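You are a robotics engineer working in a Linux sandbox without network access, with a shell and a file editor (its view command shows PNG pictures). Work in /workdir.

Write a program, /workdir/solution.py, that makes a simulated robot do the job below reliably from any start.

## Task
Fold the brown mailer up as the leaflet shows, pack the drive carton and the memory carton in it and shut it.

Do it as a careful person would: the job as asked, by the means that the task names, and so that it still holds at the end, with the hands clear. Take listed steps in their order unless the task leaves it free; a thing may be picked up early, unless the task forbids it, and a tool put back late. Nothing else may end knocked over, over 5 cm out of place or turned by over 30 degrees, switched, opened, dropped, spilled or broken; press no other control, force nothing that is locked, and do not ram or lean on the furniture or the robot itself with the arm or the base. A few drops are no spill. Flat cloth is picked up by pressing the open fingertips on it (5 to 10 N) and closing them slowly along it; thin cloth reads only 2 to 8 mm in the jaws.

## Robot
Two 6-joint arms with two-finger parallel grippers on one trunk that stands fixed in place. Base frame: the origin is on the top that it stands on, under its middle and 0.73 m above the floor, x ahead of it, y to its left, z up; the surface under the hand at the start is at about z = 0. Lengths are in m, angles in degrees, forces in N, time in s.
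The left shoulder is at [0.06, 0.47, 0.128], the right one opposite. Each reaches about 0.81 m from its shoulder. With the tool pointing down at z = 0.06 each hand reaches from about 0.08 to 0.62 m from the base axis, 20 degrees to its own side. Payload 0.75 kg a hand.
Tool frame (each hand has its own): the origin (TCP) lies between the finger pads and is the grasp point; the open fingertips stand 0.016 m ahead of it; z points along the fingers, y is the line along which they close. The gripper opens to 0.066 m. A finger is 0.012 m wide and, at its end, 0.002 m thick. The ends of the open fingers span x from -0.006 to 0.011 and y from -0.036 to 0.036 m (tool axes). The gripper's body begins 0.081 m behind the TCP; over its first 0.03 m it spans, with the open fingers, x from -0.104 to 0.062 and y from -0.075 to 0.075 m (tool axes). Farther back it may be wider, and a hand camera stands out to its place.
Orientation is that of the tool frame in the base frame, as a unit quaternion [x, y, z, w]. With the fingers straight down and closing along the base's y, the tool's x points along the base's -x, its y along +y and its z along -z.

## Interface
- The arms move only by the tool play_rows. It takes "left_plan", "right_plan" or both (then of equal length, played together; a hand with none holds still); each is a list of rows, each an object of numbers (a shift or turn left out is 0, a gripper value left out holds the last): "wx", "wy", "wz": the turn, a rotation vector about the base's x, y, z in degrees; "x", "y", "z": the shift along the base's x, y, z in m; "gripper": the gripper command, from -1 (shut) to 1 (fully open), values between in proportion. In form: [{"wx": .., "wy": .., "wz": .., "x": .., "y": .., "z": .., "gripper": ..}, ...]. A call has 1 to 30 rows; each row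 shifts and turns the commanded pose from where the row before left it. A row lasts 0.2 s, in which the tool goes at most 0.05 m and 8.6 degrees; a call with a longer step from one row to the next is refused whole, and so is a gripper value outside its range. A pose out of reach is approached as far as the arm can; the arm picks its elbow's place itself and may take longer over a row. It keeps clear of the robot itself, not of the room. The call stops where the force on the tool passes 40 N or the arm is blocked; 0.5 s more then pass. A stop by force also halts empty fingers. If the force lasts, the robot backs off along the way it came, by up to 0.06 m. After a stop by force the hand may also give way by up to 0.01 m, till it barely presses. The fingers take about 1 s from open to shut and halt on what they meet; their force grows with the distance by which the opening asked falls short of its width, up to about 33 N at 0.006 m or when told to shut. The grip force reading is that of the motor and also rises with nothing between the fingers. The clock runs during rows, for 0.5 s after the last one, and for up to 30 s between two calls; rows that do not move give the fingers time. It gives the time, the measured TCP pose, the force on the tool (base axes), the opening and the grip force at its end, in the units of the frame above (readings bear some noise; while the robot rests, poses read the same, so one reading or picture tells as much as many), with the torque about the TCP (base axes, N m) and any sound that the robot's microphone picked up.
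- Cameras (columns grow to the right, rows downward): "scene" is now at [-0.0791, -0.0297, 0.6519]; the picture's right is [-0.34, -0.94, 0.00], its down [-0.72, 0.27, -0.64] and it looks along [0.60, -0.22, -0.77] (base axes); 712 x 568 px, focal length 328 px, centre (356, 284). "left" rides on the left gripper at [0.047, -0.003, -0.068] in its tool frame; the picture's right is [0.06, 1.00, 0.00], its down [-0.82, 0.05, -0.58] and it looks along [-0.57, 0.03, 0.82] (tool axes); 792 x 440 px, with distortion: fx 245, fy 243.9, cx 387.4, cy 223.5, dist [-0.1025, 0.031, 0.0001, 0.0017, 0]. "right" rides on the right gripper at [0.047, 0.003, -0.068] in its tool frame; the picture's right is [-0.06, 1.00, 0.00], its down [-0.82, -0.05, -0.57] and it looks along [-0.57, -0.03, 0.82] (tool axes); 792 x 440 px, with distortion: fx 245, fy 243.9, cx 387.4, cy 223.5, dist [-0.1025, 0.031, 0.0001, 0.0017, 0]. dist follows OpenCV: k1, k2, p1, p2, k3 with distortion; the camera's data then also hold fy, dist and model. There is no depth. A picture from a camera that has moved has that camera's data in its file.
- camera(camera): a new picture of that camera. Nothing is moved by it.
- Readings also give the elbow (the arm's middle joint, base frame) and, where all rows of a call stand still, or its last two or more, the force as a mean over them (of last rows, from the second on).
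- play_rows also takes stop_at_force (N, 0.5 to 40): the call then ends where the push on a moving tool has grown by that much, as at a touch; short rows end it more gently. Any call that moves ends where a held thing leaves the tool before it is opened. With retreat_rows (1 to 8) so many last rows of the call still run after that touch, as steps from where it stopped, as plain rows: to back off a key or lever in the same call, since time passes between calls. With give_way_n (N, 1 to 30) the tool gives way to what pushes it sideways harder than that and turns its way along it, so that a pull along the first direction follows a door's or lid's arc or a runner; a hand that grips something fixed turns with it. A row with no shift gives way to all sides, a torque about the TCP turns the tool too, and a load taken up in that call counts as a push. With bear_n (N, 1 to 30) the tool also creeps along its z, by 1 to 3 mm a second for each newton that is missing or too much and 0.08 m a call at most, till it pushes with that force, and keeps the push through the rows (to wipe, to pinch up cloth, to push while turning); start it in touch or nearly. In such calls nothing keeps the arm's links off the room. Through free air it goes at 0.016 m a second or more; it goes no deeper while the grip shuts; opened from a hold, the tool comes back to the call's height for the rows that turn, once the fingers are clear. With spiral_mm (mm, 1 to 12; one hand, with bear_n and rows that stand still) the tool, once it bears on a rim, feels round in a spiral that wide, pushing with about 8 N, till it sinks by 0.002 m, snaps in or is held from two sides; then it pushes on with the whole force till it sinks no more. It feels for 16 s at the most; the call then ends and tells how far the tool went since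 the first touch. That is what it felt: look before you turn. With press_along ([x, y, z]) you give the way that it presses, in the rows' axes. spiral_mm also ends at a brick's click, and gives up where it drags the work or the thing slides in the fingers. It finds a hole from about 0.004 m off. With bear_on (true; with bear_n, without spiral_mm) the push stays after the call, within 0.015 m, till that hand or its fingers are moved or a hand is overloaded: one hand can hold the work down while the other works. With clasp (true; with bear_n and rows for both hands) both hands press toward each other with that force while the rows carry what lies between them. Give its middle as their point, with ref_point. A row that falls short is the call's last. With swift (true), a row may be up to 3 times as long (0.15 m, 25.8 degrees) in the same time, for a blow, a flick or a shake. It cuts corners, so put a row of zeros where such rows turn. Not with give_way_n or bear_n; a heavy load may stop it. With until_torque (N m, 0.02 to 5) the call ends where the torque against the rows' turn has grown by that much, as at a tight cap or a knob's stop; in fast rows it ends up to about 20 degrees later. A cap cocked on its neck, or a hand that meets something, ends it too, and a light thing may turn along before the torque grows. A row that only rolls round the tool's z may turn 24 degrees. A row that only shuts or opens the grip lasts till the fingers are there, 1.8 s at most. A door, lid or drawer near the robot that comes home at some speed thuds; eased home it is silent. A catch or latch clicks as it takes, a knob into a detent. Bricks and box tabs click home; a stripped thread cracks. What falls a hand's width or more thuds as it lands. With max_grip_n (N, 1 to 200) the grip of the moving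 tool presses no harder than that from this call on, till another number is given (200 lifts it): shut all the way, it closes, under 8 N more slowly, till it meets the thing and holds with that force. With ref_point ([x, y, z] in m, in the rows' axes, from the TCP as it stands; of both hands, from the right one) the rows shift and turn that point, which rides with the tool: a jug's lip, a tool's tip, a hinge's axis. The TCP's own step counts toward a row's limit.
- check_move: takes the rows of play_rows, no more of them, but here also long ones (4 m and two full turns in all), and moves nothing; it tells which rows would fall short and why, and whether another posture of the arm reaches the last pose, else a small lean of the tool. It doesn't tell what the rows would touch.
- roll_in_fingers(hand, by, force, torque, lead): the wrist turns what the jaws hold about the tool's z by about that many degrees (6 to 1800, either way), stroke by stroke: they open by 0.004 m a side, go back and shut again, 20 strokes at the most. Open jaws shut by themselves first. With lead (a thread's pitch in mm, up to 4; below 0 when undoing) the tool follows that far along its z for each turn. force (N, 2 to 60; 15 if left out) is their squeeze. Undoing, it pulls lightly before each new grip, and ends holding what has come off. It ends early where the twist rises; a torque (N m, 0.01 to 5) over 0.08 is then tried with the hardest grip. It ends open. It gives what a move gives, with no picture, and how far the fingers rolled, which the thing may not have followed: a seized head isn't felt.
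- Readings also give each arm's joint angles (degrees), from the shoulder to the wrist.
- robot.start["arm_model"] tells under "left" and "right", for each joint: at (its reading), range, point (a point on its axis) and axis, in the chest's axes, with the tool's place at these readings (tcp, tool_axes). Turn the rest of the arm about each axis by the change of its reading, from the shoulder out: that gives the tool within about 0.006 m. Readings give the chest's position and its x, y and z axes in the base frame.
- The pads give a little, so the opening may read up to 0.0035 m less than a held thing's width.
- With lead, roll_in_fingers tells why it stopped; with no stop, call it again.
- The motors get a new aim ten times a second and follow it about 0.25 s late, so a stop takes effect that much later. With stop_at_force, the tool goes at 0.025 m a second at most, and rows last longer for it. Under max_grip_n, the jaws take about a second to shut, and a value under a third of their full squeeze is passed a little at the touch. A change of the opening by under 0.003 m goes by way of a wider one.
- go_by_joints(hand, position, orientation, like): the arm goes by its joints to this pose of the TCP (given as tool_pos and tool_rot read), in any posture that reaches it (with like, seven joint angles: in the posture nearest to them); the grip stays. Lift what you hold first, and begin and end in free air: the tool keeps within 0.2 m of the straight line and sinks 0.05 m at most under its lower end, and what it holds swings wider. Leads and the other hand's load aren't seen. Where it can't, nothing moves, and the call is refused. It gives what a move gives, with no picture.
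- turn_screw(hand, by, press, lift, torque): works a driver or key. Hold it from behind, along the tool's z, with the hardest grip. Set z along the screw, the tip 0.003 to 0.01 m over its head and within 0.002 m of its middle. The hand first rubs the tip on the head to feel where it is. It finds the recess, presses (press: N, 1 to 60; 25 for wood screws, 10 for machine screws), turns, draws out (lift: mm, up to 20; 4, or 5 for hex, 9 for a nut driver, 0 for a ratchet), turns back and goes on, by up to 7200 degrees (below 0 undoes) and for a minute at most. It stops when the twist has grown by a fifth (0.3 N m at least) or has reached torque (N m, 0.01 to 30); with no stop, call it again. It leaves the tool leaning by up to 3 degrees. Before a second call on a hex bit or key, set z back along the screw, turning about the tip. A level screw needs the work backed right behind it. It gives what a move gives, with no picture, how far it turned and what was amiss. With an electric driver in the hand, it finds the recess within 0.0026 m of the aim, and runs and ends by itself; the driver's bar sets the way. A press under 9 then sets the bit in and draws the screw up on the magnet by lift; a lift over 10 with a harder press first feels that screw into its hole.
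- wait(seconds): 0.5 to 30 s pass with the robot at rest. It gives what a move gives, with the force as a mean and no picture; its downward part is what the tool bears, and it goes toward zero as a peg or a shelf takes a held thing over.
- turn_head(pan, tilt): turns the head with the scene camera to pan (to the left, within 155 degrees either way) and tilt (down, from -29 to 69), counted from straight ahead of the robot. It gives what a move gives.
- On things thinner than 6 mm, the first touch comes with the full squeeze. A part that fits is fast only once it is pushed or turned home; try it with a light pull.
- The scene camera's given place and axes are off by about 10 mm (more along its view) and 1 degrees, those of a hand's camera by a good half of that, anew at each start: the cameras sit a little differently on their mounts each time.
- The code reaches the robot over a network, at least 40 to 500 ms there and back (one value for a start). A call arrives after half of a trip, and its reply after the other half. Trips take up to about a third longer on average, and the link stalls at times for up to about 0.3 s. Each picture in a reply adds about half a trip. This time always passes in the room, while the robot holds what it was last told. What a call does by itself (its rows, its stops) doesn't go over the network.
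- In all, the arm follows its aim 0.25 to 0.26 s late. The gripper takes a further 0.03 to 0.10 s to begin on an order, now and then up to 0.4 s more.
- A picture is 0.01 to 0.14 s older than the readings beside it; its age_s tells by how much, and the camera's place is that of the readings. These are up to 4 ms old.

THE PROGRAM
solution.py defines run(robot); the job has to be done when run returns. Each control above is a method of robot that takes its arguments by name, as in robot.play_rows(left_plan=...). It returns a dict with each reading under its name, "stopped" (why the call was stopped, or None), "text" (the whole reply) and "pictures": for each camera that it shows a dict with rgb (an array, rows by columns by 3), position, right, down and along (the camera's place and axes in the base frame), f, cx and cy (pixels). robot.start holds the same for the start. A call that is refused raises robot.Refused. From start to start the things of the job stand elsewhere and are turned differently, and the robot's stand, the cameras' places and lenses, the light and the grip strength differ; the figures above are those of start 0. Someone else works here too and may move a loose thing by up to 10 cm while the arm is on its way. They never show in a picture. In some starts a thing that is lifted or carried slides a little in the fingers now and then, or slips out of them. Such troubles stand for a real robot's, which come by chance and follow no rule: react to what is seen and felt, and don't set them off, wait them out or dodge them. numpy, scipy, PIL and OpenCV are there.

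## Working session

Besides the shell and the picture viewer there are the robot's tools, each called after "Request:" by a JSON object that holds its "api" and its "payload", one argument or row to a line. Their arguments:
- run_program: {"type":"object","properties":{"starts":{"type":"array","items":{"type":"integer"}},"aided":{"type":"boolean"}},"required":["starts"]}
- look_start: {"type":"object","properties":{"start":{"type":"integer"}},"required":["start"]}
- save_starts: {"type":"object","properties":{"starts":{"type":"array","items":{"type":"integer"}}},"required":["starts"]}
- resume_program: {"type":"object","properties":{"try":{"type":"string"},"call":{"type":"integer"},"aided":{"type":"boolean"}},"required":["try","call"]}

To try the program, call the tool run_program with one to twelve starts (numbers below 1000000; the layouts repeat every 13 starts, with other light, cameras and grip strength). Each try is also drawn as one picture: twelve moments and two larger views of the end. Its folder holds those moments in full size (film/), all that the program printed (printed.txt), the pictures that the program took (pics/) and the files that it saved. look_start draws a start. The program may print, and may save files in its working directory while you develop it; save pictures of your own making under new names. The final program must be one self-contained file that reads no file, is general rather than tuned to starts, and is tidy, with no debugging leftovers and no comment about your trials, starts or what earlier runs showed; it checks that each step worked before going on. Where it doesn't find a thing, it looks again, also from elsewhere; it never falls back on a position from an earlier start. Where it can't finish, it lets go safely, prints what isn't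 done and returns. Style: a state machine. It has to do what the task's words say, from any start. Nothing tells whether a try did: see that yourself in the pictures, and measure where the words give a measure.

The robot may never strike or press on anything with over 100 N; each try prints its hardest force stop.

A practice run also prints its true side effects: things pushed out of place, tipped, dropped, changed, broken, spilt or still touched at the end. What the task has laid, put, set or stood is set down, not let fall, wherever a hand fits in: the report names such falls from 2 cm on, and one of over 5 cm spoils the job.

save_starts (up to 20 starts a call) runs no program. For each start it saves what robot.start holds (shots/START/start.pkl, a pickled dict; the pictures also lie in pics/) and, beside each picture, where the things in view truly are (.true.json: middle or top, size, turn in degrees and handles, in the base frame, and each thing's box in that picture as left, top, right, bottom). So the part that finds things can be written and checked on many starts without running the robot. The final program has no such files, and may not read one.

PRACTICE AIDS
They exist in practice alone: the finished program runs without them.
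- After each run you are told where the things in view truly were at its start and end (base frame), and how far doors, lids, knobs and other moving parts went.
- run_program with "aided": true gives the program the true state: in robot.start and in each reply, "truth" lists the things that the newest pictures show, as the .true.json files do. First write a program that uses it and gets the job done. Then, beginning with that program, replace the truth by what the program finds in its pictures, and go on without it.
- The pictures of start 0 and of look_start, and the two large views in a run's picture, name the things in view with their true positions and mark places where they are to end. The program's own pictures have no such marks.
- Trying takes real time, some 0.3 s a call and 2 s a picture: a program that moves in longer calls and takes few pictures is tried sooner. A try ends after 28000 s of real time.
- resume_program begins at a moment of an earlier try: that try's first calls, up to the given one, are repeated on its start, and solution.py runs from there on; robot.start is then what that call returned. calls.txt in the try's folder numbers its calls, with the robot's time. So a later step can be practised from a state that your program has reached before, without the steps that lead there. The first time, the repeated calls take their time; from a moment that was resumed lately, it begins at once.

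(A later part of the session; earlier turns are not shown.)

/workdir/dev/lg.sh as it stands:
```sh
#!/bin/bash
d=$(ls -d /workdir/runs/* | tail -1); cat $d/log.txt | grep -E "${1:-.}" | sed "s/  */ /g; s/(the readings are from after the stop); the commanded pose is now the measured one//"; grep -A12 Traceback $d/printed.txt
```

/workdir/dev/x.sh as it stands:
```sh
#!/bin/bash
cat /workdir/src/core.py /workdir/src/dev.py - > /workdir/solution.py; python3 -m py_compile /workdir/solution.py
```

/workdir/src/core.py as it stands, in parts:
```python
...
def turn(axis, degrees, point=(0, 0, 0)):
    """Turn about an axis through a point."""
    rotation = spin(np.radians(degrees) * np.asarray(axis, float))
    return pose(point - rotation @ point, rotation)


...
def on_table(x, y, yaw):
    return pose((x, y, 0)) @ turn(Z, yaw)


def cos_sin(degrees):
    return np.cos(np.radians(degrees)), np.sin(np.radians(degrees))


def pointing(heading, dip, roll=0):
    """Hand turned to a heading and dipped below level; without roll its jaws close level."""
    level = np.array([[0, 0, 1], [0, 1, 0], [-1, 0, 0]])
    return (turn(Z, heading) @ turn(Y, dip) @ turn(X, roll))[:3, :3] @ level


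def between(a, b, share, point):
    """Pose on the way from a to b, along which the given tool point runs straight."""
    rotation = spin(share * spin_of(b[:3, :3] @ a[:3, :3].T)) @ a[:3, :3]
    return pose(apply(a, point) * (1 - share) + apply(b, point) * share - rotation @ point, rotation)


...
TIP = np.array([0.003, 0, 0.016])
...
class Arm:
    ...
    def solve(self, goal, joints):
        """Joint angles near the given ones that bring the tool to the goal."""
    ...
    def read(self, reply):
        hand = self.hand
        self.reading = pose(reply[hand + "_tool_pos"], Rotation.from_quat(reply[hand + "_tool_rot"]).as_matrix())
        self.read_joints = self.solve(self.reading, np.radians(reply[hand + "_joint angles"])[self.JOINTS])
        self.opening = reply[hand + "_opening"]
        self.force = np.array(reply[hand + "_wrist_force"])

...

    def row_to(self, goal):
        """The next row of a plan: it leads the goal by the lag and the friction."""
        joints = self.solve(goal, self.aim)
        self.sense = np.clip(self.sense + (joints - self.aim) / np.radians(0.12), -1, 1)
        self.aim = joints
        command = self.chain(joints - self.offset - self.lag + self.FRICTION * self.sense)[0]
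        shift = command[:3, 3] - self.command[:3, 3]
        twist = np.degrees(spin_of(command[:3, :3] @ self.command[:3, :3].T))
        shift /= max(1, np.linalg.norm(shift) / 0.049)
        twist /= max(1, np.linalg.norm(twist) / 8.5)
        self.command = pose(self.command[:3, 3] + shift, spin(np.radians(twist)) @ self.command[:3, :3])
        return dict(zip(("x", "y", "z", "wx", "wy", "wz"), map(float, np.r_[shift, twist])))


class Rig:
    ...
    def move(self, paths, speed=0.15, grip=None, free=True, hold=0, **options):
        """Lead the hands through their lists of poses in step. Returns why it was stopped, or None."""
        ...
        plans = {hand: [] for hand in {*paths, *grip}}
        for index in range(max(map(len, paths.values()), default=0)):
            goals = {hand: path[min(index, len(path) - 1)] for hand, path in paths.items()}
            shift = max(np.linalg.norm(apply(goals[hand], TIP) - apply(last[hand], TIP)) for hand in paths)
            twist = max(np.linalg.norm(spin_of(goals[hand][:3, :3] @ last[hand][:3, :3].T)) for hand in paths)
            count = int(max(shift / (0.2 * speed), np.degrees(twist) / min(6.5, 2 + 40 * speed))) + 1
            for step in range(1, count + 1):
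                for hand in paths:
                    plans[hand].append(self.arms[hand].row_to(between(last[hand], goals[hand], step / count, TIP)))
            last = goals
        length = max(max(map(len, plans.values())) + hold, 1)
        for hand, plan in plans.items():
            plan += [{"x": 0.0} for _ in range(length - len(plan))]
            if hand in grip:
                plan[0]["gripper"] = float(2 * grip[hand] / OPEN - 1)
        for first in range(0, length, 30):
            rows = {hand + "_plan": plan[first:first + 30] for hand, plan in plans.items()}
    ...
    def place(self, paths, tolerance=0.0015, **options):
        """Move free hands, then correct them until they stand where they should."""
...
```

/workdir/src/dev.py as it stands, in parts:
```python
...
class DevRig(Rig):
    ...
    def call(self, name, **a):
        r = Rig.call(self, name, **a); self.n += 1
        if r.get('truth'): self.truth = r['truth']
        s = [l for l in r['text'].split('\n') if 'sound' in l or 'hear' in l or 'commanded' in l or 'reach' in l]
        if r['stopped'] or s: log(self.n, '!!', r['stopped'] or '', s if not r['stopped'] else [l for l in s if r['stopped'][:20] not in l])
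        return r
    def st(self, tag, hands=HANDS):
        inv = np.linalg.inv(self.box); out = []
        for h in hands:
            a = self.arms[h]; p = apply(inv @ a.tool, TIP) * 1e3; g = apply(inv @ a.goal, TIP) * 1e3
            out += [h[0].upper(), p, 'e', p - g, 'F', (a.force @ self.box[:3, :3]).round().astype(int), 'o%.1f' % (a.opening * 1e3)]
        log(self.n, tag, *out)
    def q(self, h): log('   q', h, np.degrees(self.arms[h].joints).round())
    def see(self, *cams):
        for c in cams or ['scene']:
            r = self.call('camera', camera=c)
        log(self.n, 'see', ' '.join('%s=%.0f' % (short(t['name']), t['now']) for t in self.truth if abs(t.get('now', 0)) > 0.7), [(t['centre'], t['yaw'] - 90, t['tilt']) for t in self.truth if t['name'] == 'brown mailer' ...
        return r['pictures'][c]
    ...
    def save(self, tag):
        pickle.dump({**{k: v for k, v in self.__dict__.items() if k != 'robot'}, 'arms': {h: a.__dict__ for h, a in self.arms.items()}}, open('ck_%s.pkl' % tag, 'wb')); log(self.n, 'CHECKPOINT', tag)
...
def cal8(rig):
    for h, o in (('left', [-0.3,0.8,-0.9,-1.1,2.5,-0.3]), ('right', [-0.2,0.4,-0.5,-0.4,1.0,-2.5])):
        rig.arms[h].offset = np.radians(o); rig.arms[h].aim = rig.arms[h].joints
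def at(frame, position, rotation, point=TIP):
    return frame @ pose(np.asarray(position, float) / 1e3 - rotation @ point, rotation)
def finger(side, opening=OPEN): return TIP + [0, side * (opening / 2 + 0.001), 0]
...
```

Request:
{"api": "run_program", "payload": {
  "starts": [8],
  "aided": true
}}

```text
start 8: the program ran to its end; ended at 22 s after 21 calls; force stops 0; side effects: mailer front is still touched; picture: runs/013_start8/film.png
truly, at the start (base frame, m): brown mailer middle [0.331, 0.002, 0.002], turned 82.0 degrees; drive carton middle [0.315, -0.391, 0.013], turned 81.0 degrees; brown mailer inside top [0.327, 0.003, 0.003], turned 82.0 degrees; memory carton middle [0.216, -0.375, 0.013], turned 81.0 degrees; order tray middle [0.266, -0.383, 0.006], turned 81.0 degrees; brown mailer right inner wall middle [0.357, 0.2, 0.002], turned to 0.0 degrees (shut 90.0, open 0.0); brown mailer left inner wall middle [0.304, -0.195, 0.002], turned to 0.0 degrees (shut 90.0, open 0.0); brown mailer left wall top middle [0.309, -0.161, 0.002], turned to 0.0 degrees (shut 90.0, open 0.0); brown mailer right wall top middle [0.353, 0.166, 0.002], turned to 0.0 degrees (shut 90.0, open 0.0); brown mailer left outer wall middle [0.313, -0.127, 0.002], turned to -0.0 degrees (shut 90.0, open 0.0); brown mailer right outer wall middle [0.348, 0.131, 0.002], turned to -0.0 degrees (shut 90.0, open 0.0); brown mailer left front ear middle [0.403, -0.13, 0.002], turned to -0.0 degrees (shut 90.0, open 0.0); brown mailer right front ear middle [0.435, 0.11, 0.002], turned to -0.0 degrees (shut 90.0, open 0.0); brown mailer right back ear middle [0.259, 0.134, 0.002], turned to 0.0 degrees (shut 90.0, open 0.0); brown mailer left back ear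 middle [0.226, -0.106, 0.002], turned to 0.0 degrees (shut 90.0, open 0.0)
truly, at the end (base frame, m): brown mailer middle [0.334, -0.005, 0.002], turned 81.0 degrees; drive carton middle [0.315, -0.391, 0.013], turned 81.0 degrees; brown mailer inside top [0.33, -0.004, 0.003], turned 81.0 degrees; memory carton middle [0.216, -0.375, 0.013], turned 81.0 degrees; brown mailer front wall middle [0.423, -0.018, 0.002], turned to 0.0 degrees (shut 90.0, open 0.0); brown mailer left front ear middle [0.404, -0.138, 0.002], turned to 0.4 degrees (shut 90.0, open 0.0); brown mailer right front ear middle [0.44, 0.102, 0.002], turned to 0.1 degrees (shut 90.0, open 0.0); brown mailer left wall top middle [0.309, -0.168, 0.002], turned to -0.0 degrees (shut 90.0, open 0.0); brown mailer left outer wall middle [0.314, -0.133, 0.002], turned to 0.0 degrees (shut 90.0, open 0.0); brown mailer left inner wall middle [0.304, -0.202, 0.002], turned to -0.0 degrees (shut 90.0, open 0.0); brown mailer right outer wall middle [0.353, 0.124, 0.002], turned to 0.0 degrees (shut 90.0, open 0.0); brown mailer right wall top middle [0.358, 0.158, 0.002], turned to -0.0 degrees (shut 90.0, open 0.0); brown mailer back wall middle [0.244, 0.009, 0.002], turned to -0.0 degrees (shut 90.0, open 0.0); brown mailer left back ear middle [0.227, -0.111, 0.002], turned to 0.0 degrees (shut 90.0, open 0.0); brown mailer right inner wall middle [0.363, 0.192, 0.002], turned to -0.0 degrees (shut 90.0, open 0.0); brown mailer right back ear middle [0.264, 0.128, 0.002], turned to 0.0 degrees (shut 90.0, open 0.0)
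truly, parts that move: brown mailer right inner wall turns from 90 (shut) to 0 (open) degrees: 0 at the start, 0 to 0 on the way, -0 at the end; brown mailer left inner wall turns from 90 (shut) to 0 (open) degrees: 0 at the start, 0 to 0 on the way, -0 at the end; brown mailer left wall top turns from 90 (shut) to 0 (open) degrees: 0 at the start, 0 to 0 on the way, -0 at the end; brown mailer right wall top turns from 90 (shut) to 0 (open) degrees: 0 at the start, 0 to 0 on the way, -0 at the end; brown mailer left outer wall turns from 90 (shut) to 0 (open) degrees: -0 at the start, -0 to -0 on the way, 0 at the end; brown mailer right outer wall turns from 90 (shut) to 0 (open) degrees: -0 at the start, -0 to -0 on the way, 0 at the end; brown mailer left front ear turns from 90 (shut) to 0 (open) degrees: -0 at the start, -0 to 0.7 on the way, 0.4 at the end; brown mailer right front ear turns from 90 (shut) to 0 (open) degrees: -0 at the start, -0 to 0.1 on the way, 0.1 at the end
```

```bash
cd /workdir; dev/lg.sh
```

```text
6 over L [86.6 47.2 29.2] e [ 1.6 -2.8 4.2] F [-6 2 -5] o0.1 R [ 84.7 -132.8 38.4] e [-0.3 1.2 1.6] F [ -1 1 -10] o66.1
 q left [ 40. 31. 90. 49. 39. -82.]
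 q right [ 31. 17. 113. 57. 37. -5.]
7 land L [86.2 48.2 6.9] e [ 1.2 -1.8 9.9] F [-3 1 9] o0.1 R [ 85.4 -132.9 23. ] e [0.4 1. 5.1] F [ 4 0 14] o65.4
8 drag L [91.3 20.8 7.3] e [ 6.3 -1.2 10.3] F [-6 6 6] o0.1 R [ 87.3 -133.5 23. ] e [2.3 0.4 5.1] F [ 2 -1 12] o65.2
9 see [([0.333, -0.005, 0.002], -9.0, 0)]
[333.5 -5. ] -8.50187941148144
10 lift L [91.1 19.7 7.5] e [ 6.1 -2.3 10.5] F [-6 7 8] o0.1 R [ 86.7 -132.3 24.2] e [ 1.7 -1.4 -1.2] F [-4 -8 -7] o65.9
11 see [([0.333, -0.005, 0.002], -9.0, 0)]
12 lift L [91.1 19.5 7.5] e [ 6.1 -2.5 10.5] F [-5 5 6] o0.1 R [ 84.8 -129.7 29.3] e [-0.2 0.4 -1.4] F [ -2 -1 -10] o65.9
13 see [([0.334, -0.004, 0.002], -9.0, 0)]
14 lift L [91.1 19.4 7.4] e [ 6.1 -2.6 10.4] F [-5 5 6] o0.1 R [ 84.1 -128. 34.4] e [-0.9 0.5 -3.2] F [ -2 -2 -10] o65.9
15 see [([0.334, -0.005, 0.002], -9.0, 0)]
16 lift L [91.1 19.2 7.5] e [ 6.1 -2.8 10.5] F [-4 5 6] o0.1 R [ 84. -125.9 41.5] e [-1. -0.1 -2.7] F [ -2 -1 -10] o65.9
17 see [([0.334, -0.005, 0.002], -9.0, 0)]
18 lift L [91.3 18.9 7.3] e [ 6.3 -3.1 10.3] F [-4 5 6] o0.1 R [ 84.8 -122.1 48. ] e [-0.2 0.2 -2.4] F [ -2 -2 -10] o65.9
19 see [([0.334, -0.005, 0.002], -9.0, 0)]
20 back L [91.3 18.8 7.3] e [ 6.3 -3.2 10.3] F [-3 5 6] o0.1 R [ 82.6 -149.4 44.6] e [-2.4 -0.4 -2.3] F [12 11 -6] o65.9
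21 see [([0.334, -0.005, 0.002], -9.0, 0)]
21 CHECKPOINT a
```

```bash
cd /workdir; dev/x.sh <<'E'
def run(robot):
    g=DevRig(robot); cal8(g); g.call('turn_head',pan=0,tilt=60)
    g.box=B=on_table(.331,.002,-7.7)
    R0=pointing(0,90); 
    def RR(t): return turn(X,-t)[:3,:3]@R0
    g.place({'left':[at(B,(0,250,200),pointing(-60,70))],'right':[at(B,(50,-260,200),R0),at(B,(85,-90,60),RR(-3),finger(1)),at(B,(85,-90,15),RR(-3),finger(1))]}); g.st('over',['right']); g.q('right')
    g.move({'right':at(B,(85,-90,-4),RR(-3),finger(1))},speed=.04); g.st('land',['right']); g.see('right','scene')
    g.move({},grip={'right':.054},hold=4); g.st('close',['right']); g.see('right','scene')
    for t,o in ((3,52),(10,51),(20,50),(30,48),(40,46)):
        g.move({'right':at(B,(85,-93,-4),RR(t),finger(1,o/1e3))},grip={'right':o/1e3},speed=.03,free=False); g.st('lift',['right']); g.see('right','scene')
E
```

```text
(no output)
```

Request:
{"api": "run_program", "payload": {
  "starts": [8],
  "aided": true
}}

```text
start 8: the program ran to its end; ended at 22 s after 26 calls; force stops 0; side effects: none; picture: runs/014_start8/film.png
truly, at the start (base frame, m): brown mailer middle [0.331, 0.002, 0.002], turned 82.0 degrees; drive carton middle [0.315, -0.391, 0.013], turned 81.0 degrees; brown mailer inside top [0.327, 0.003, 0.003], turned 82.0 degrees; memory carton middle [0.216, -0.375, 0.013], turned 81.0 degrees; order tray middle [0.266, -0.383, 0.006], turned 81.0 degrees; brown mailer right inner wall middle [0.357, 0.2, 0.002], turned to 0.0 degrees (shut 90.0, open 0.0); brown mailer left inner wall middle [0.304, -0.195, 0.002], turned to 0.0 degrees (shut 90.0, open 0.0); brown mailer left wall top middle [0.309, -0.161, 0.002], turned to 0.0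 degrees (shut 90.0, open 0.0); brown mailer right wall top middle [0.353, 0.166, 0.002], turned to 0.0 degrees (shut 90.0, open 0.0); brown mailer left outer wall middle [0.313, -0.127, 0.002], turned to -0.0 degrees (shut 90.0, open 0.0); brown mailer right outer wall middle [0.348, 0.131, 0.002], turned to -0.0 degrees (shut 90.0, open 0.0); brown mailer left front ear middle [0.403, -0.13, 0.002], turned to -0.0 degrees (shut 90.0, open 0.0); brown mailer right front ear middle [0.435, 0.11, 0.002], turned to -0.0 degrees (shut 90.0, open 0.0); brown mailer right back ear middle [0.259, 0.134, 0.002], turned to 0.0 degrees (shut 90.0, open 0.0); brown mailer left back ear middle [0.226, -0.106, 0.002], turned to 0.0 degrees (shut 90.0, open 0.0)
truly, at the end (base frame, m): brown mailer middle [0.331, 0.007, 0.002], turned 84.0 degrees; drive carton middle [0.315, -0.391, 0.013], turned 81.0 degrees; brown mailer inside top [0.327, 0.007, 0.003], turned 84.0 degrees; memory carton middle [0.216, -0.375, 0.013], turned 81.0 degrees; brown mailer left front ear middle [0.406, -0.123, 0.002], turned to 0.1 degrees (shut 90.0, open 0.0); brown mailer front wall middle [0.42, -0.003, 0.002], turned to 0.0 degrees (shut 90.0, open 0.0); brown mailer left outer wall middle [0.316, -0.122, 0.002], turned to 0.0 degrees (shut 90.0, open 0.0); brown mailer left wall top middle [0.313, -0.157, 0.002], turned to -0.0 degrees (shut 90.0, open 0.0); brown mailer left inner wall middle [0.309, -0.191, 0.002], turned to -0.0 degrees (shut 90.0, open 0.0); brown mailer left back ear middle [0.229, -0.104, 0.002], turned to 0.0 degrees (shut 90.0, open 0.0); brown mailer back wall middle [0.241, 0.017, 0.002], turned to -0.0 degrees (shut 90.0, open 0.0); brown mailer right inner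 wall middle [0.353, 0.205, 0.002], turned to -0.0 degrees (shut 90.0, open 0.0); brown mailer right front ear middle [0.433, 0.117, 0.002], turned to 0.0 degrees (shut 90.0, open 0.0); brown mailer right wall top middle [0.349, 0.171, 0.002], turned to -0.0 degrees (shut 90.0, open 0.0); brown mailer right outer wall middle [0.345, 0.136, 0.002], turned to 0.0 degrees (shut 90.0, open 0.0); brown mailer right back ear middle [0.255, 0.137, 0.002], turned to 0.0 degrees (shut 90.0, open 0.0)
truly, parts that move: brown mailer right inner wall turns from 90 (shut) to 0 (open) degrees: 0 at the start, 0 to 0 on the way, -0 at the end; brown mailer left inner wall turns from 90 (shut) to 0 (open) degrees: 0 at the start, 0 to 0 on the way, -0 at the end; brown mailer left wall top turns from 90 (shut) to 0 (open) degrees: 0 at the start, 0 to 0 on the way, -0 at the end; brown mailer right wall top turns from 90 (shut) to 0 (open) degrees: 0 at the start, 0 to 0 on the way, -0 at the end; brown mailer left outer wall turns from 90 (shut) to 0 (open) degrees: -0 at the start, -0 to -0 on the way, 0 at the end; brown mailer right outer wall turns from 90 (shut) to 0 (open) degrees: -0 at the start, -0 to -0 on the way, 0 at the end; brown mailer left front ear turns from 90 (shut) to 0 (open) degrees: -0 at the start, -0 to 0.1 on the way, 0.1 at the end; brown mailer right front ear turns from 90 (shut) to 0 (open) degrees: -0 at the start, -0 to -0 on the way, 0 at the end
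```

```bash
cd /workdir; dev/lg.sh; dev/m.py - 3 1.3 r:200,60,600,300
```

```text
5 over R [ 85.6 -123.4 14.2] e [0.6 0.6 1. ] F [-1 0 -9] o66.1
 q right [44. 30. 86. 2. 62. 51.]
6 land R [ 84.3 -124.7 1.5] e [-0.7 -0.8 7.2] F [ 3 3 12] o66.1
8 see [([0.331, 0.002, 0.002], -8.0, 0)]
9 close R [ 84.5 -127.2 1.1] e [-0.5 -3.2 6.9] F [ 1 -1 16] o55.3
11 see [([0.331, 0.002, 0.002], -8.0, 0)]
12 lift R [ 86.3 -119.3 3.9] e [1.3 0.7 6.5] F [-11 -18 1] o52.3
14 see [([0.331, 0.006, 0.002], -7.0, 0)]
15 lift R [ 85.9 -117.2 6.9] e [0.9 1.9 6.3] F [-13 -20 -1] o50.8
17 see [([0.331, 0.007, 0.002], -6.0, 0)]
18 lift R [ 85.7 -115.9 11.1] e [0.7 1.6 6.2] F [-13 -22 1] o50.8
20 see [([0.331, 0.007, 0.002], -6.0, 0)]
21 lift R [ 84.6 -112.9 14.4] e [-0.4 1.7 5.9] F [-15 -27 0] o47.5
23 see [([0.331, 0.007, 0.002], -6.0, 0)]
24 lift R [ 97.5 -99.1 39. ] e [ -2. -4.2 -19.7] F [12 23 -3] o46.3
26 see [([0.331, 0.007, 0.002], -6.0, 0)]
(1560, 936)
```

View /workdir/pics/a.png

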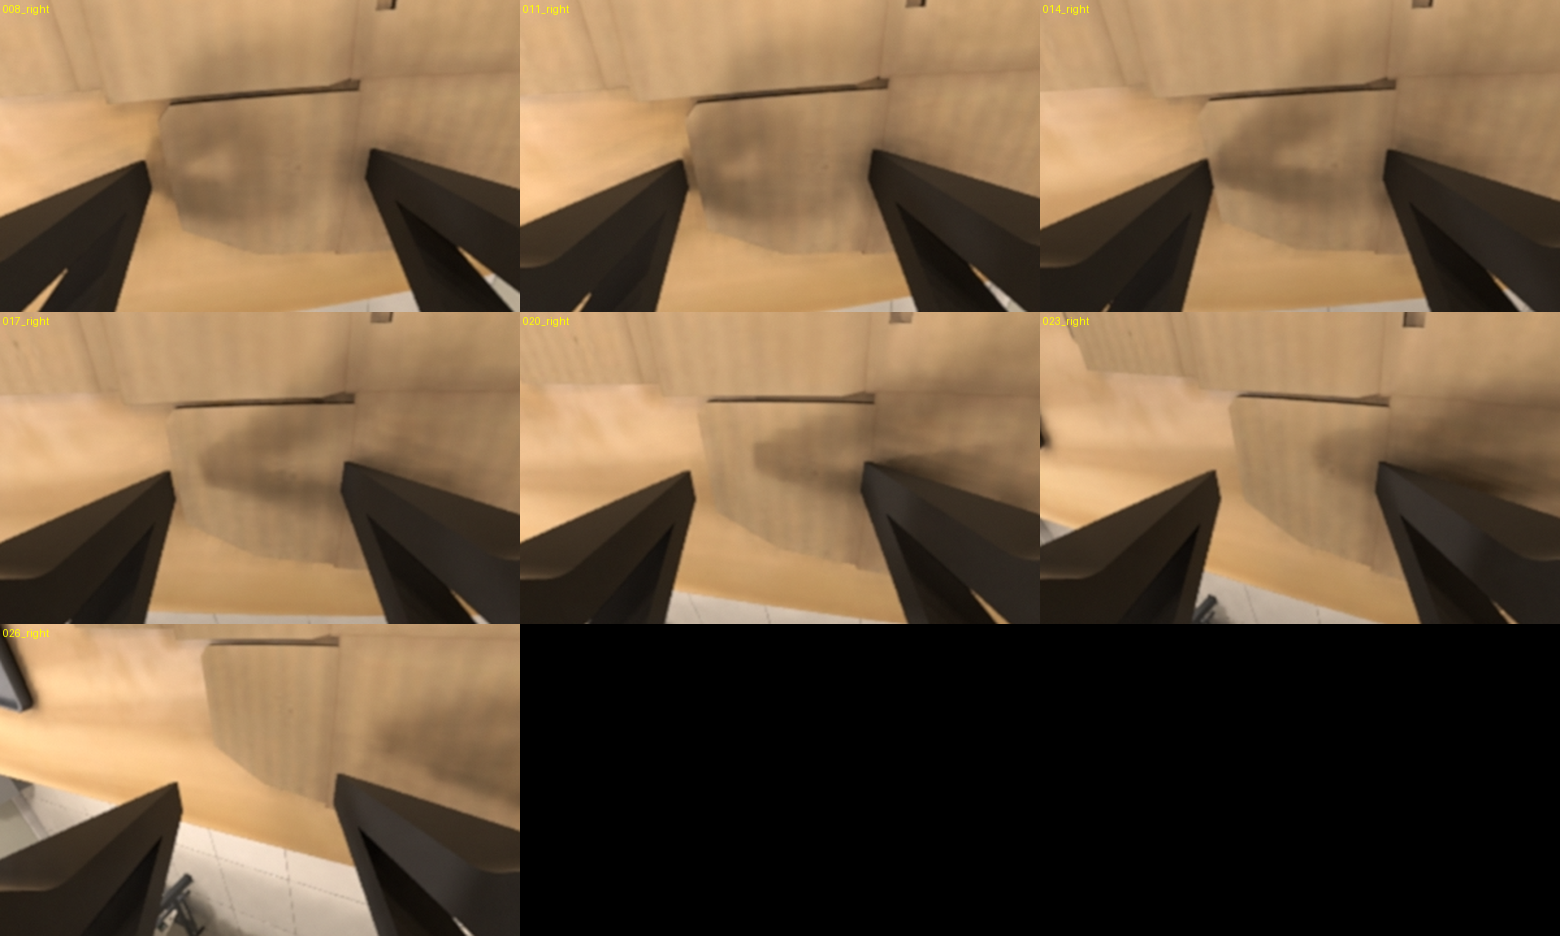

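```bash
cd /workdir; dev/x.sh <<'E'
def run(robot):
    g=DevRig(robot); cal8(g); g.call('turn_head',pan=0,tilt=60)
    g.box=B=on_table(.331,.002,-7.7)
    RL=pointing(-80,50); RR=pointing(90,78,90); lo=finger(-1)
    g.place({'left':[at(B,(50,200,200),pointing(-60,70)),at(B,(85,60,60),RL),at(B,(85,50,25),RL)],'right':[at(B,(50,-260,200),pointing(60,70,30)),at(B,(85,-157,60),RR,lo),at(B,(85,-157,12),RR,lo)]},grip={'left':0}); g.st('over'); g.q('left'); g.q('right')
    g.move({'left':at(B,(85,50,-8),RL),'right':at(B,(85,-157,-3),RR,lo)},speed=.04); g.st('land')
    for y in (-150,-143,-136):
        g.move({'right':at(B,(85,y,-3),RR,lo)},speed=.03,free=False); g.st('slide'); 
    g.see('right','scene')
    for a in (6,14,24,36,50,70,90,120,145):
        c,s=cos_sin(a); r=42 if a<40 else 38; g.move({'right':at(B,(85,-95-r*c,r*s),RR,lo)},speed=.03,free=False); g.st('lift',['right']); g.see()
    g.move({'right':at(B,(85,-70,70),RR,lo)},speed=.04,free=False); g.st('back'); g.see()
    g.save('a')
E
```

```text
(no output)
```

Request:
{"api": "run_program", "payload": {
  "starts": [8],
  "aided": true
}}

```text
start 8: the program ran to its end; ended at 30 s after 32 calls; force stops 0; side effects: mailer front is still touched; picture: runs/015_start8/film.png
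truly, at the start (base frame, m): brown mailer middle [0.331, 0.002, 0.002], turned 82.0 degrees; drive carton middle [0.315, -0.391, 0.013], turned 81.0 degrees; brown mailer inside top [0.327, 0.003, 0.003], turned 82.0 degrees; memory carton middle [0.216, -0.375, 0.013], turned 81.0 degrees; order tray middle [0.266, -0.383, 0.006], turned 81.0 degrees; brown mailer right inner wall middle [0.357, 0.2, 0.002], turned to 0.0 degrees (shut 90.0, open 0.0); brown mailer left inner wall middle [0.304, -0.195, 0.002], turned to 0.0 degrees (shut 90.0, open 0.0); brown mailer left wall top middle [0.309, -0.161, 0.002], turned to 0.0 degrees (shut 90.0, open 0.0); brown mailer right wall top middle [0.353, 0.166, 0.002], turned to 0.0 degrees (shut 90.0, open 0.0); brown mailer left outer wall middle [0.313, -0.127, 0.002], turned to -0.0 degrees (shut 90.0, open 0.0); brown mailer right outer wall middle [0.348, 0.131, 0.002], turned to -0.0 degrees (shut 90.0, open 0.0); brown mailer left front ear middle [0.403, -0.13, 0.002], turned to -0.0 degrees (shut 90.0, open 0.0); brown mailer right front ear middle [0.435, 0.11, 0.002], turned to -0.0 degrees (shut 90.0, open 0.0); brown mailer right back ear middle [0.259, 0.134, 0.002], turned to 0.0 degrees (shut 90.0, open 0.0); brown mailer left back ear middle [0.226, -0.106, 0.002], turned to 0.0 degrees (shut 90.0, open 0.0)
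truly, at the end (base frame, m): brown mailer middle [0.337, 0.003, 0.002], turned 83.0 degrees; drive carton middle [0.315, -0.391, 0.013], turned 81.0 degrees; brown mailer inside top [0.333, 0.004, 0.003], turned 83.0 degrees; memory carton middle [0.216, -0.375, 0.013], turned 81.0 degrees; brown mailer front wall middle [0.427, -0.007, 0.002], turned to 0.0 degrees (shut 90.0, open 0.0); brown mailer right front ear middle [0.44, 0.113, 0.002], turned to 0.1 degrees (shut 90.0, open 0.0); brown mailer left front ear middle [0.414, -0.109, 0.027], turned to 73.3 degrees (shut 90.0, open 0.0); brown mailer right outer wall middle [0.352, 0.133, 0.002], turned to 0.1 degrees (shut 90.0, open 0.0); brown mailer right wall top middle [0.357, 0.167, 0.002], turned to -0.0 degrees (shut 90.0, open 0.0); brown mailer left outer wall middle [0.322, -0.126, 0.002], turned to 0.0 degrees (shut 90.0, open 0.0); brown mailer left wall top middle [0.318, -0.16, 0.002], turned to -0.0 degrees (shut 90.0, open 0.0); brown mailer right inner wall middle [0.361, 0.201, 0.002], turned to -0.0 degrees (shut 90.0, open 0.0); brown mailer back wall middle [0.247, 0.014, 0.002], turned to -0.0 degrees (shut 90.0, open 0.0); brown mailer right back ear middle [0.263, 0.134, 0.002], turned to 0.2 degrees (shut 90.0, open 0.0); brown mailer left inner wall middle [0.314, -0.194, 0.002], turned to -0.0 degrees (shut 90.0, open 0.0); brown mailer left back ear middle [0.235, -0.106, 0.002], turned to 0.0 degrees (shut 90.0, open 0.0)
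truly, parts that move: brown mailer right inner wall turns from 90 (shut) to 0 (open) degrees: 0 at the start, 0 to 0 on the way, -0 at the end; brown mailer left inner wall turns from 90 (shut) to 0 (open) degrees: 0 at the start, 0 to 0 on the way, -0 at the end; brown mailer left wall top turns from 90 (shut) to 0 (open) degrees: 0 at the start, 0 to 0 on the way, -0 at the end; brown mailer right wall top turns from 90 (shut) to 0 (open) degrees: 0 at the start, 0 to 0 on the way, -0 at the end; brown mailer left outer wall turns from 90 (shut) to 0 (open) degrees: -0 at the start, -0 to -0 on the way, 0 at the end; brown mailer right outer wall turns from 90 (shut) to 0 (open) degrees: -0 at the start, -0 to 0.1 on the way, 0.1 at the end; brown mailer left front ear turns from 90 (shut) to 0 (open) degrees: -0 at the start, -0 to 142.1 on the way, 73.3 at the end; brown mailer right front ear turns from 90 (shut) to 0 (open) degrees: -0 at the start, -0 to 0.1 on the way, 0.1 at the end
```

```bash
cd /workdir; dev/lg.sh
```

```text
6 over L [86.1 50.6 25.3] e [1.1 0.6 0.3] F [11 -7 -2] o0.1 R [ 85.4 -122.8 19.2] e [0.4 1. 0.1] F [ 1 1 -8] o66.1
 q left [ 39. 32. 91. 48. 39. -82.]
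 q right [41. 25. 93. 10. 52. 43.]
7 land L [87.6 46.9 6.4] e [ 2.6 -3.1 14.4] F [-2 3 13] o0.1 R [ 83.4 -125.5 6.8] e [-1.6 -1.8 2.7] F [0 0 6] o66.1
8 slide L [87.8 46.8 6.5] e [ 2.8 -3.2 14.5] F [-3 4 13] o0.1 R [ 85.2 -120. 6.4] e [ 0.2 -3.2 2.4] F [-14 -20 0] o66.1
9 slide L [88.4 47.4 6.7] e [ 3.4 -2.6 14.7] F [-3 5 15] o0.1 R [ 87.8 -119. 6. ] e [ 2.8 -9.3 2. ] F [-14 -27 4] o66.1
10 slide L [90.2 49.4 6.8] e [ 5.2 -0.6 14.8] F [-2 6 15] o0.1 R [ 90.7 -115.8 5.9] e [ 5.7 -13. 1.8] F [-14 -31 6] o66.1
12 see [([0.336, 0.002, 0.002], -7.0, 0)]
13 lift R [ 90.9 -115.6 7.5] e [ 5.9 -12.1 -4. ] F [ 8 -4 -6] o66.1
14 see r.fe=2 [([0.336, 0.003, 0.002], -7.0, 0)]
15 lift R [ 91. -115.5 9.7] e [ 6. -13. -7.5] F [ 1 -11 -10] o66.1
16 see r.fe=4 [([0.336, 0.003, 0.002], -7.0, 0)]
17 lift R [ 90.9 -114.4 17.5] e [ 5.9 -14.2 -6.7] F [ -2 -15 -9] o66.1
18 see r.fe=13 [([0.336, 0.003, 0.002], -7.0, 0)]
19 lift R [ 92.2 -109.7 30.4] e [ 7.2 -13.9 -1.3] F [ -5 -18 -4] o66.1
20 see r.fe=28 [([0.337, 0.003, 0.002], -7.0, 0)]
21 lift R [ 92.5 -101. 42.3] e [ 7.5 -14.9 6.1] F [-12 -29 7] o66.1
22 see r.fe=45 [([0.337, 0.004, 0.002], -7.0, 0)]
23 lift R [ 92. -79.1 59.2] e [ 7. -4.3 16.4] F [ -9 -20 10] o66.1
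24 see r.fe=71 [([0.337, 0.004, 0.002], -7.0, 0)]
25 lift R [ 91.7 -61.4 63.1] e [ 6.7 0.3 18.1] F [ -7 -15 9] o65.7
26 see r.fe=90 [([0.337, 0.004, 0.002], -7.0, 0)]
27 lift R [ 84.1 -43.5 43.2] e [-0.9 -0.7 3.2] F [-13 -19 -2] o66.0
28 see r.fe=117 [([0.337, 0.004, 0.002], -7.0, 0)]
29 lift R [ 84.6 -30.3 32.7] e [-0.4 0.3 3.8] F [-13 -22 -1] o66.0
30 see r.fe=142 [([0.337, 0.004, 0.002], -7.0, 0)]
31 back L [91.6 50.5 6.6] e [ 6.6 0.5 14.6] F [-1 6 14] o0.1 R [ 84.4 -39.4 73.7] e [-0.6 -2.7 -3.3] F [-3 -4 -9] o66.0
32 see r.fe=73 [([0.337, 0.003, 0.002], -7.0, 0)]
32 CHECKPOINT a
```

```bash
cd /workdir; dev/x.sh <<'E'
def run(robot):
    g=DevRig(robot); cal8(g); g.call('turn_head',pan=0,tilt=60)
    g.box=B=on_table(.331,.002,-7.7)
    RL=pointing(-80,50); RR=turn(X,18)[:3,:3]@pointing(180,80,90); lo=finger(-1)
    g.place({'left':[at(B,(0,200,200),pointing(-60,70)),at(B,(-30,40,60),RL),at(B,(-30,30,25),RL)],'right':[at(B,(50,-260,200),pointing(60,70,30)),at(B,(130,-60,80),RR,lo),at(B,(130,-60,12),RR,lo)]},grip={'left':0}); g.st('over'); g.q('left'); g.q('right')
    g.move({'left':at(B,(-30,30,-8),RL),'right':at(B,(130,-60,-2),RR,lo)},speed=.04); g.st('land')
    for x in (122,113):
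        g.move({'right':at(B,(x,-60,-2),RR,lo)},speed=.03,free=False); g.st('slide'); 
    def P(a,r): c,s=cos_sin(a); return at(B,(59+r*c,-60,r*s),RR,lo)
    for a,r in ((8,55),(20,56),(35,57),(50,54),(65,46),(90,45)):
        g.move({'right':P(a,r)},speed=.03,free=False); g.st('lift',['right']); g.see()
    g.move({'right':[P(60,45),P(20,50)]},speed=.05); g.see()
    for top in (120,150):
        g.move({'right':[P(a,45) for a in range(30,top+1,15)]},speed=.08); g.st('top'); g.see()
        g.move({'right':[P(a,45) for a in range(top,29,-15)]},speed=.08); g.see()
    g.save('a')
    g.move({'right':[P(a,45) for a in range(30,166,15)]+[P(174,45)]},speed=.08); g.st('top'); g.see()
    g.move({'right':[P(a,45) for a in range(165,29,-15)]},speed=.08); g.see()
E
```

```text
(no output)
```

Request:
{"api": "run_program", "payload": {
  "starts": [8],
  "aided": true
}}

```text
start 8: the program ran to its end; ended at 41 s after 35 calls; force stops 0; side effects: mailer is still touched; picture: runs/016_start8/film.png
truly, at the start (base frame, m): brown mailer middle [0.331, 0.002, 0.002], turned 82.0 degrees; drive carton middle [0.315, -0.391, 0.013], turned 81.0 degrees; brown mailer inside top [0.327, 0.003, 0.003], turned 82.0 degrees; memory carton middle [0.216, -0.375, 0.013], turned 81.0 degrees; order tray middle [0.266, -0.383, 0.006], turned 81.0 degrees; brown mailer right inner wall middle [0.357, 0.2, 0.002], turned to 0.0 degrees (shut 90.0, open 0.0); brown mailer left inner wall middle [0.304, -0.195, 0.002], turned to 0.0 degrees (shut 90.0, open 0.0); brown mailer left wall top middle [0.309, -0.161, 0.002], turned to 0.0 degrees (shut 90.0, open 0.0); brown mailer right wall top middle [0.353, 0.166, 0.002], turned to 0.0 degrees (shut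 90.0, open 0.0); brown mailer left outer wall middle [0.313, -0.127, 0.002], turned to -0.0 degrees (shut 90.0, open 0.0); brown mailer right outer wall middle [0.348, 0.131, 0.002], turned to -0.0 degrees (shut 90.0, open 0.0); brown mailer left front ear middle [0.403, -0.13, 0.002], turned to -0.0 degrees (shut 90.0, open 0.0); brown mailer right front ear middle [0.435, 0.11, 0.002], turned to -0.0 degrees (shut 90.0, open 0.0); brown mailer right back ear middle [0.259, 0.134, 0.002], turned to 0.0 degrees (shut 90.0, open 0.0); brown mailer left back ear middle [0.226, -0.106, 0.002], turned to 0.0 degrees (shut 90.0, open 0.0)
truly, at the end (base frame, m): brown mailer middle [0.332, -0.003, 0.002], turned 81.0 degrees; drive carton middle [0.315, -0.391, 0.013], turned 81.0 degrees; brown mailer inside top [0.328, -0.003, 0.003], turned 81.0 degrees; memory carton middle [0.216, -0.375, 0.013], turned 81.0 degrees; brown mailer front wall middle [0.421, -0.017, 0.002], turned to 0.0 degrees (shut 90.0, open 0.0); brown mailer back wall middle [0.243, 0.011, 0.002], turned to 0.0 degrees (shut 90.0, open 0.0); brown mailer left front ear middle [0.402, -0.137, 0.002], turned to 0.0 degrees (shut 90.0, open 0.0); brown mailer right outer wall middle [0.352, 0.125, 0.002], turned to 0.0 degrees (shut 90.0, open 0.0); brown mailer right back ear middle [0.263, 0.13, 0.002], turned to 0.0 degrees (shut 90.0, open 0.0); brown mailer left outer wall middle [0.312, -0.132, 0.002], turned to 0.1 degrees (shut 90.0, open 0.0); brown mailer right wall top middle [0.358, 0.16, 0.002], turned to -0.0 degrees (shut 90.0, open 0.0); brown mailer left wall top middle [0.307, -0.166, 0.002], turned to -0.0 degrees (shut 90.0, open 0.0); brown mailer right front ear middle [0.439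, 0.103, 0.002], turned to 0.0 degrees (shut 90.0, open 0.0); brown mailer lid middle [0.155, 0.025, 0.002], turned to -0.0 degrees (shut 90.0, open 0.0); brown mailer left inner wall middle [0.301, -0.2, 0.002], turned to -0.0 degrees (shut 90.0, open 0.0); brown mailer right inner wall middle [0.363, 0.193, 0.002], turned to -0.0 degrees (shut 90.0, open 0.0)
truly, parts that move: brown mailer right inner wall turns from 90 (shut) to 0 (open) degrees: 0 at the start, 0 to 0 on the way, -0 at the end; brown mailer left inner wall turns from 90 (shut) to 0 (open) degrees: 0 at the start, 0 to 0 on the way, -0 at the end; brown mailer left wall top turns from 90 (shut) to 0 (open) degrees: 0 at the start, 0 to 0 on the way, -0 at the end; brown mailer right wall top turns from 90 (shut) to 0 (open) degrees: 0 at the start, 0 to 0 on the way, -0 at the end; brown mailer left outer wall turns from 90 (shut) to 0 (open) degrees: -0 at the start, -0 to 0.1 on the way, 0.1 at the end; brown mailer right outer wall turns from 90 (shut) to 0 (open) degrees: -0 at the start, -0 to -0 on the way, 0 at the end; brown mailer left front ear turns from 90 (shut) to 0 (open) degrees: -0 at the start, -0 to -0 on the way, 0 at the end; brown mailer right front ear turns from 90 (shut) to 0 (open) degrees: -0 at the start, -0 to -0 on the way, 0 at the end
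```

```bash
cd /workdir; dev/lg.sh; dev/m.py - 4 1.3 s4~:220,130,520,400
```

```text
6 over L [-29.5 26.5 29. ] e [ 0.5 -3.5 4. ] F [-6 2 0] o0.1 R [ 96.9 -61.5 19.3] e [0.4 0.4 1.6] F [ 1 2 -8] o66.1
 q left [ 51. 20. 111. 59. 27. -85.]
 q right [ 40. 37. 74. 22. 64. -52.]
7 land L [-27.2 26.1 7.9] e [ 2.8 -3.9 15.9] F [-1 4 18] o0.1 R [ 95.8 -62.1 9.4] e [-0.7 -0.3 5.7] F [4 5 7] o66.1
8 slide L [-27.1 25.9 7.8] e [ 2.9 -4.1 15.8] F [-2 4 18] o0.1 R [ 93. -62.4 7.3] e [ 4.4 -0.6 3.7] F [19 19 -2] o66.1
9 slide L [-27.5 25.3 7.8] e [ 2.5 -4.7 15.8] F [-4 3 18] o0.1 R [ 90.2 -65.9 6.9] e [10.7 -4.1 3.3] F [24 17 -2] o66.1
10 lift R [ 80.8 -62. 15.7] e [ 0.8 -0.2 2.4] F [-3 -5 -8] o66.1
11 see [([0.332, -0.003, 0.002], -9.0, 0)]
12 lift R [ 79.2 -62.4 25.9] e [ 1.1 -0.6 1.1] F [ 1 0 -9] o66.1
13 see [([0.332, -0.003, 0.002], -9.0, 0)]
14 lift R [ 70.5 -64.8 35.9] e [-1.7 -2.9 -2.4] F [11 14 -5] o66.1
15 see [([0.332, -0.003, 0.002], -9.0, 0)]
16 lift R [ 58.5 -65.2 46.5] e [-1.8 -3.4 -0.5] F [15 18 -1] o66.1
17 see [([0.332, -0.003, 0.002], -9.0, 0)]
18 lift R [ 44.8 -62.9 48.2] e [-0.2 -1. 0.9] F [14 17 -2] o66.1
19 see [([0.332, -0.003, 0.002], -9.0, 0)]
20 lift R [ 25.1 -64.5 51.3] e [-0.5 -2.7 0.7] F [13 17 0] o66.1
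21 see [([0.332, -0.003, 0.002], -9.0, 0)]
23 see [([0.332, -0.003, 0.002], -9.0, 0)]
24 top L [-27.5 25.2 7.9] e [ 2.5 -4.8 15.9] F [-3 3 16] o0.1 R [ 3.5 -63.4 38.6] e [ 0.5 -1.6 -6. ] F [12 18 -2] o66.1
25 see [([0.332, -0.003, 0.002], -9.0, 0)]
27 see [([0.332, -0.003, 0.002], -9.0, 0)]
28 top L [-27.5 25.2 7.9] e [ 2.5 -4.8 15.8] F [-4 2 18] o0.1 R [-16. -64.7 19.7] e [-2.6 -2.8 -8.4] F [ 7 10 1] o66.1
29 see [([0.332, -0.003, 0.002], -9.0, 0)]
31 see [([0.332, -0.003, 0.002], -9.0, 0)]
31 CHECKPOINT a
32 top L [-27.5 25.1 7.8] e [ 2.5 -4.9 15.8] F [-4 3 18] o0.1 R [-19.6 -62.4 10.9] e [-0.3 -0.6 0.6] F [4 4 7] o66.0
33 see [([0.332, -0.003, 0.002], -9.0, 0)]
35 see [([0.332, -0.003, 0.002], -9.0, 0)]
(1560, 1053)
```

View /workdir/pics/a.png

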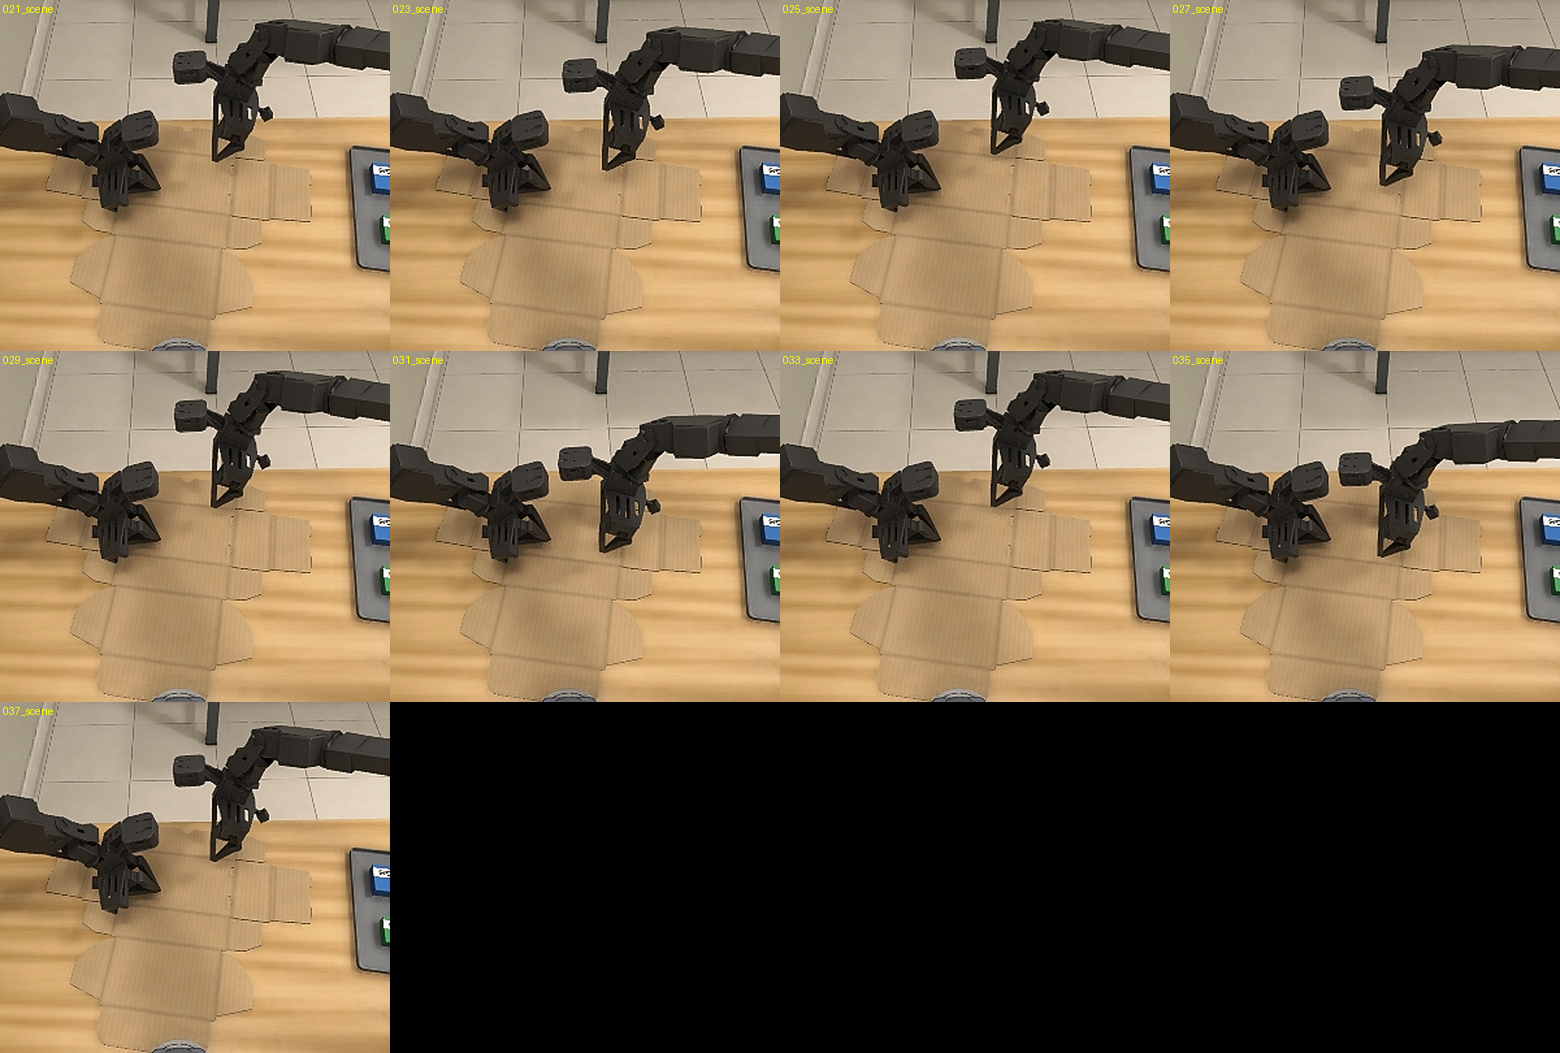

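```bash
cd /workdir; python3 - <<'E'
s=open('src/core.py').read()
s=s.replace('''    def row_to(self, goal):
        """The next row of a plan: it leads the goal by the lag and the friction."""
        joints = self.solve(goal, self.aim)
        self.sense = np.clip(self.sense + (joints - self.aim) / np.radians(0.12), -1, 1)''','''    def row_to(self, goal, haste):
        """The next row of a plan: it leads the goal by the lag and the friction."""
        joints = self.solve(goal, self.aim)
        self.sense = np.clip(self.sense + np.clip((joints - self.aim) / np.radians(0.12), -haste, haste), -1, 1)''')
s=s.replace('''                    plans[hand].append(self.arms[hand].row_to(between(last[hand], goals[hand], step / count, TIP)))''','''                    goal = between(last[hand], goals[hand], step / count, TIP)
                    plans[hand].append(self.arms[hand].row_to(goal, haste=40 * speed))''')
open('src/core.py','w').write(s)
E
dev/x.sh <<'E'
def run(robot):
    g=DevRig(robot); cal8(g); g.call('turn_head',pan=0,tilt=60)
    g.box=B=on_table(.331,.002,-7.7)
    RL=pointing(-80,45); RR=turn(X,12)[:3,:3]@pointing(180,80,90); lo=finger(-1)
    g.place({'left':[at(B,(0,200,200),pointing(-60,70)),at(B,(-30,60,60),RL),at(B,(-30,55,25),RL)],'right':[at(B,(50,-260,200),pointing(60,70,30)),at(B,(128,-60,80),RR,lo),at(B,(128,-60,12),RR,lo)]},grip={'left':0}); g.st('over'); g.q('left'); g.q('right')
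    g.move({'left':at(B,(-30,55,-8),RL),'right':at(B,(128,-60,-2),RR,lo)},speed=.04); g.st('land')
    for x in (120,114,108):
        g.move({'right':at(B,(x,-60,-2),RR,lo)},speed=.03,free=False); g.st('slide'); 
    g.see('right','scene')
    def P(a,r): c,s=cos_sin(a); return at(B,(59+r*c,-60,r*s),RR,lo)
    for a,r in ((1,50),(4,50),(8,51)):
        g.move({'right':P(a,r)},speed=.005,free=False); g.st('lift',['right']); g.see()
    for a,r in ((20,56),(35,57),(50,54),(65,46),(90,45)):
        g.move({'right':P(a,r)},speed=.03,free=False); g.st('lift',['right']); g.see()
    g.move({'right':[P(60,45),P(20,50)]},speed=.05); g.see()
    for top in (120,150):
        g.move({'right':[P(a,45) for a in range(30,top+1,15)]},speed=.08); g.st('top'); g.see()
        g.move({'right':[P(a,45) for a in range(top,29,-15)]},speed=.08); g.see()
    g.save('a')
    g.move({'right':[P(a,45) for a in range(30,166,15)]+[P(174,45)]},speed=.08); g.st('top'); g.see()
    g.move({'right':[P(a,45) for a in range(165,29,-15)]},speed=.08); g.see()
E
```

```text
(no output)
```

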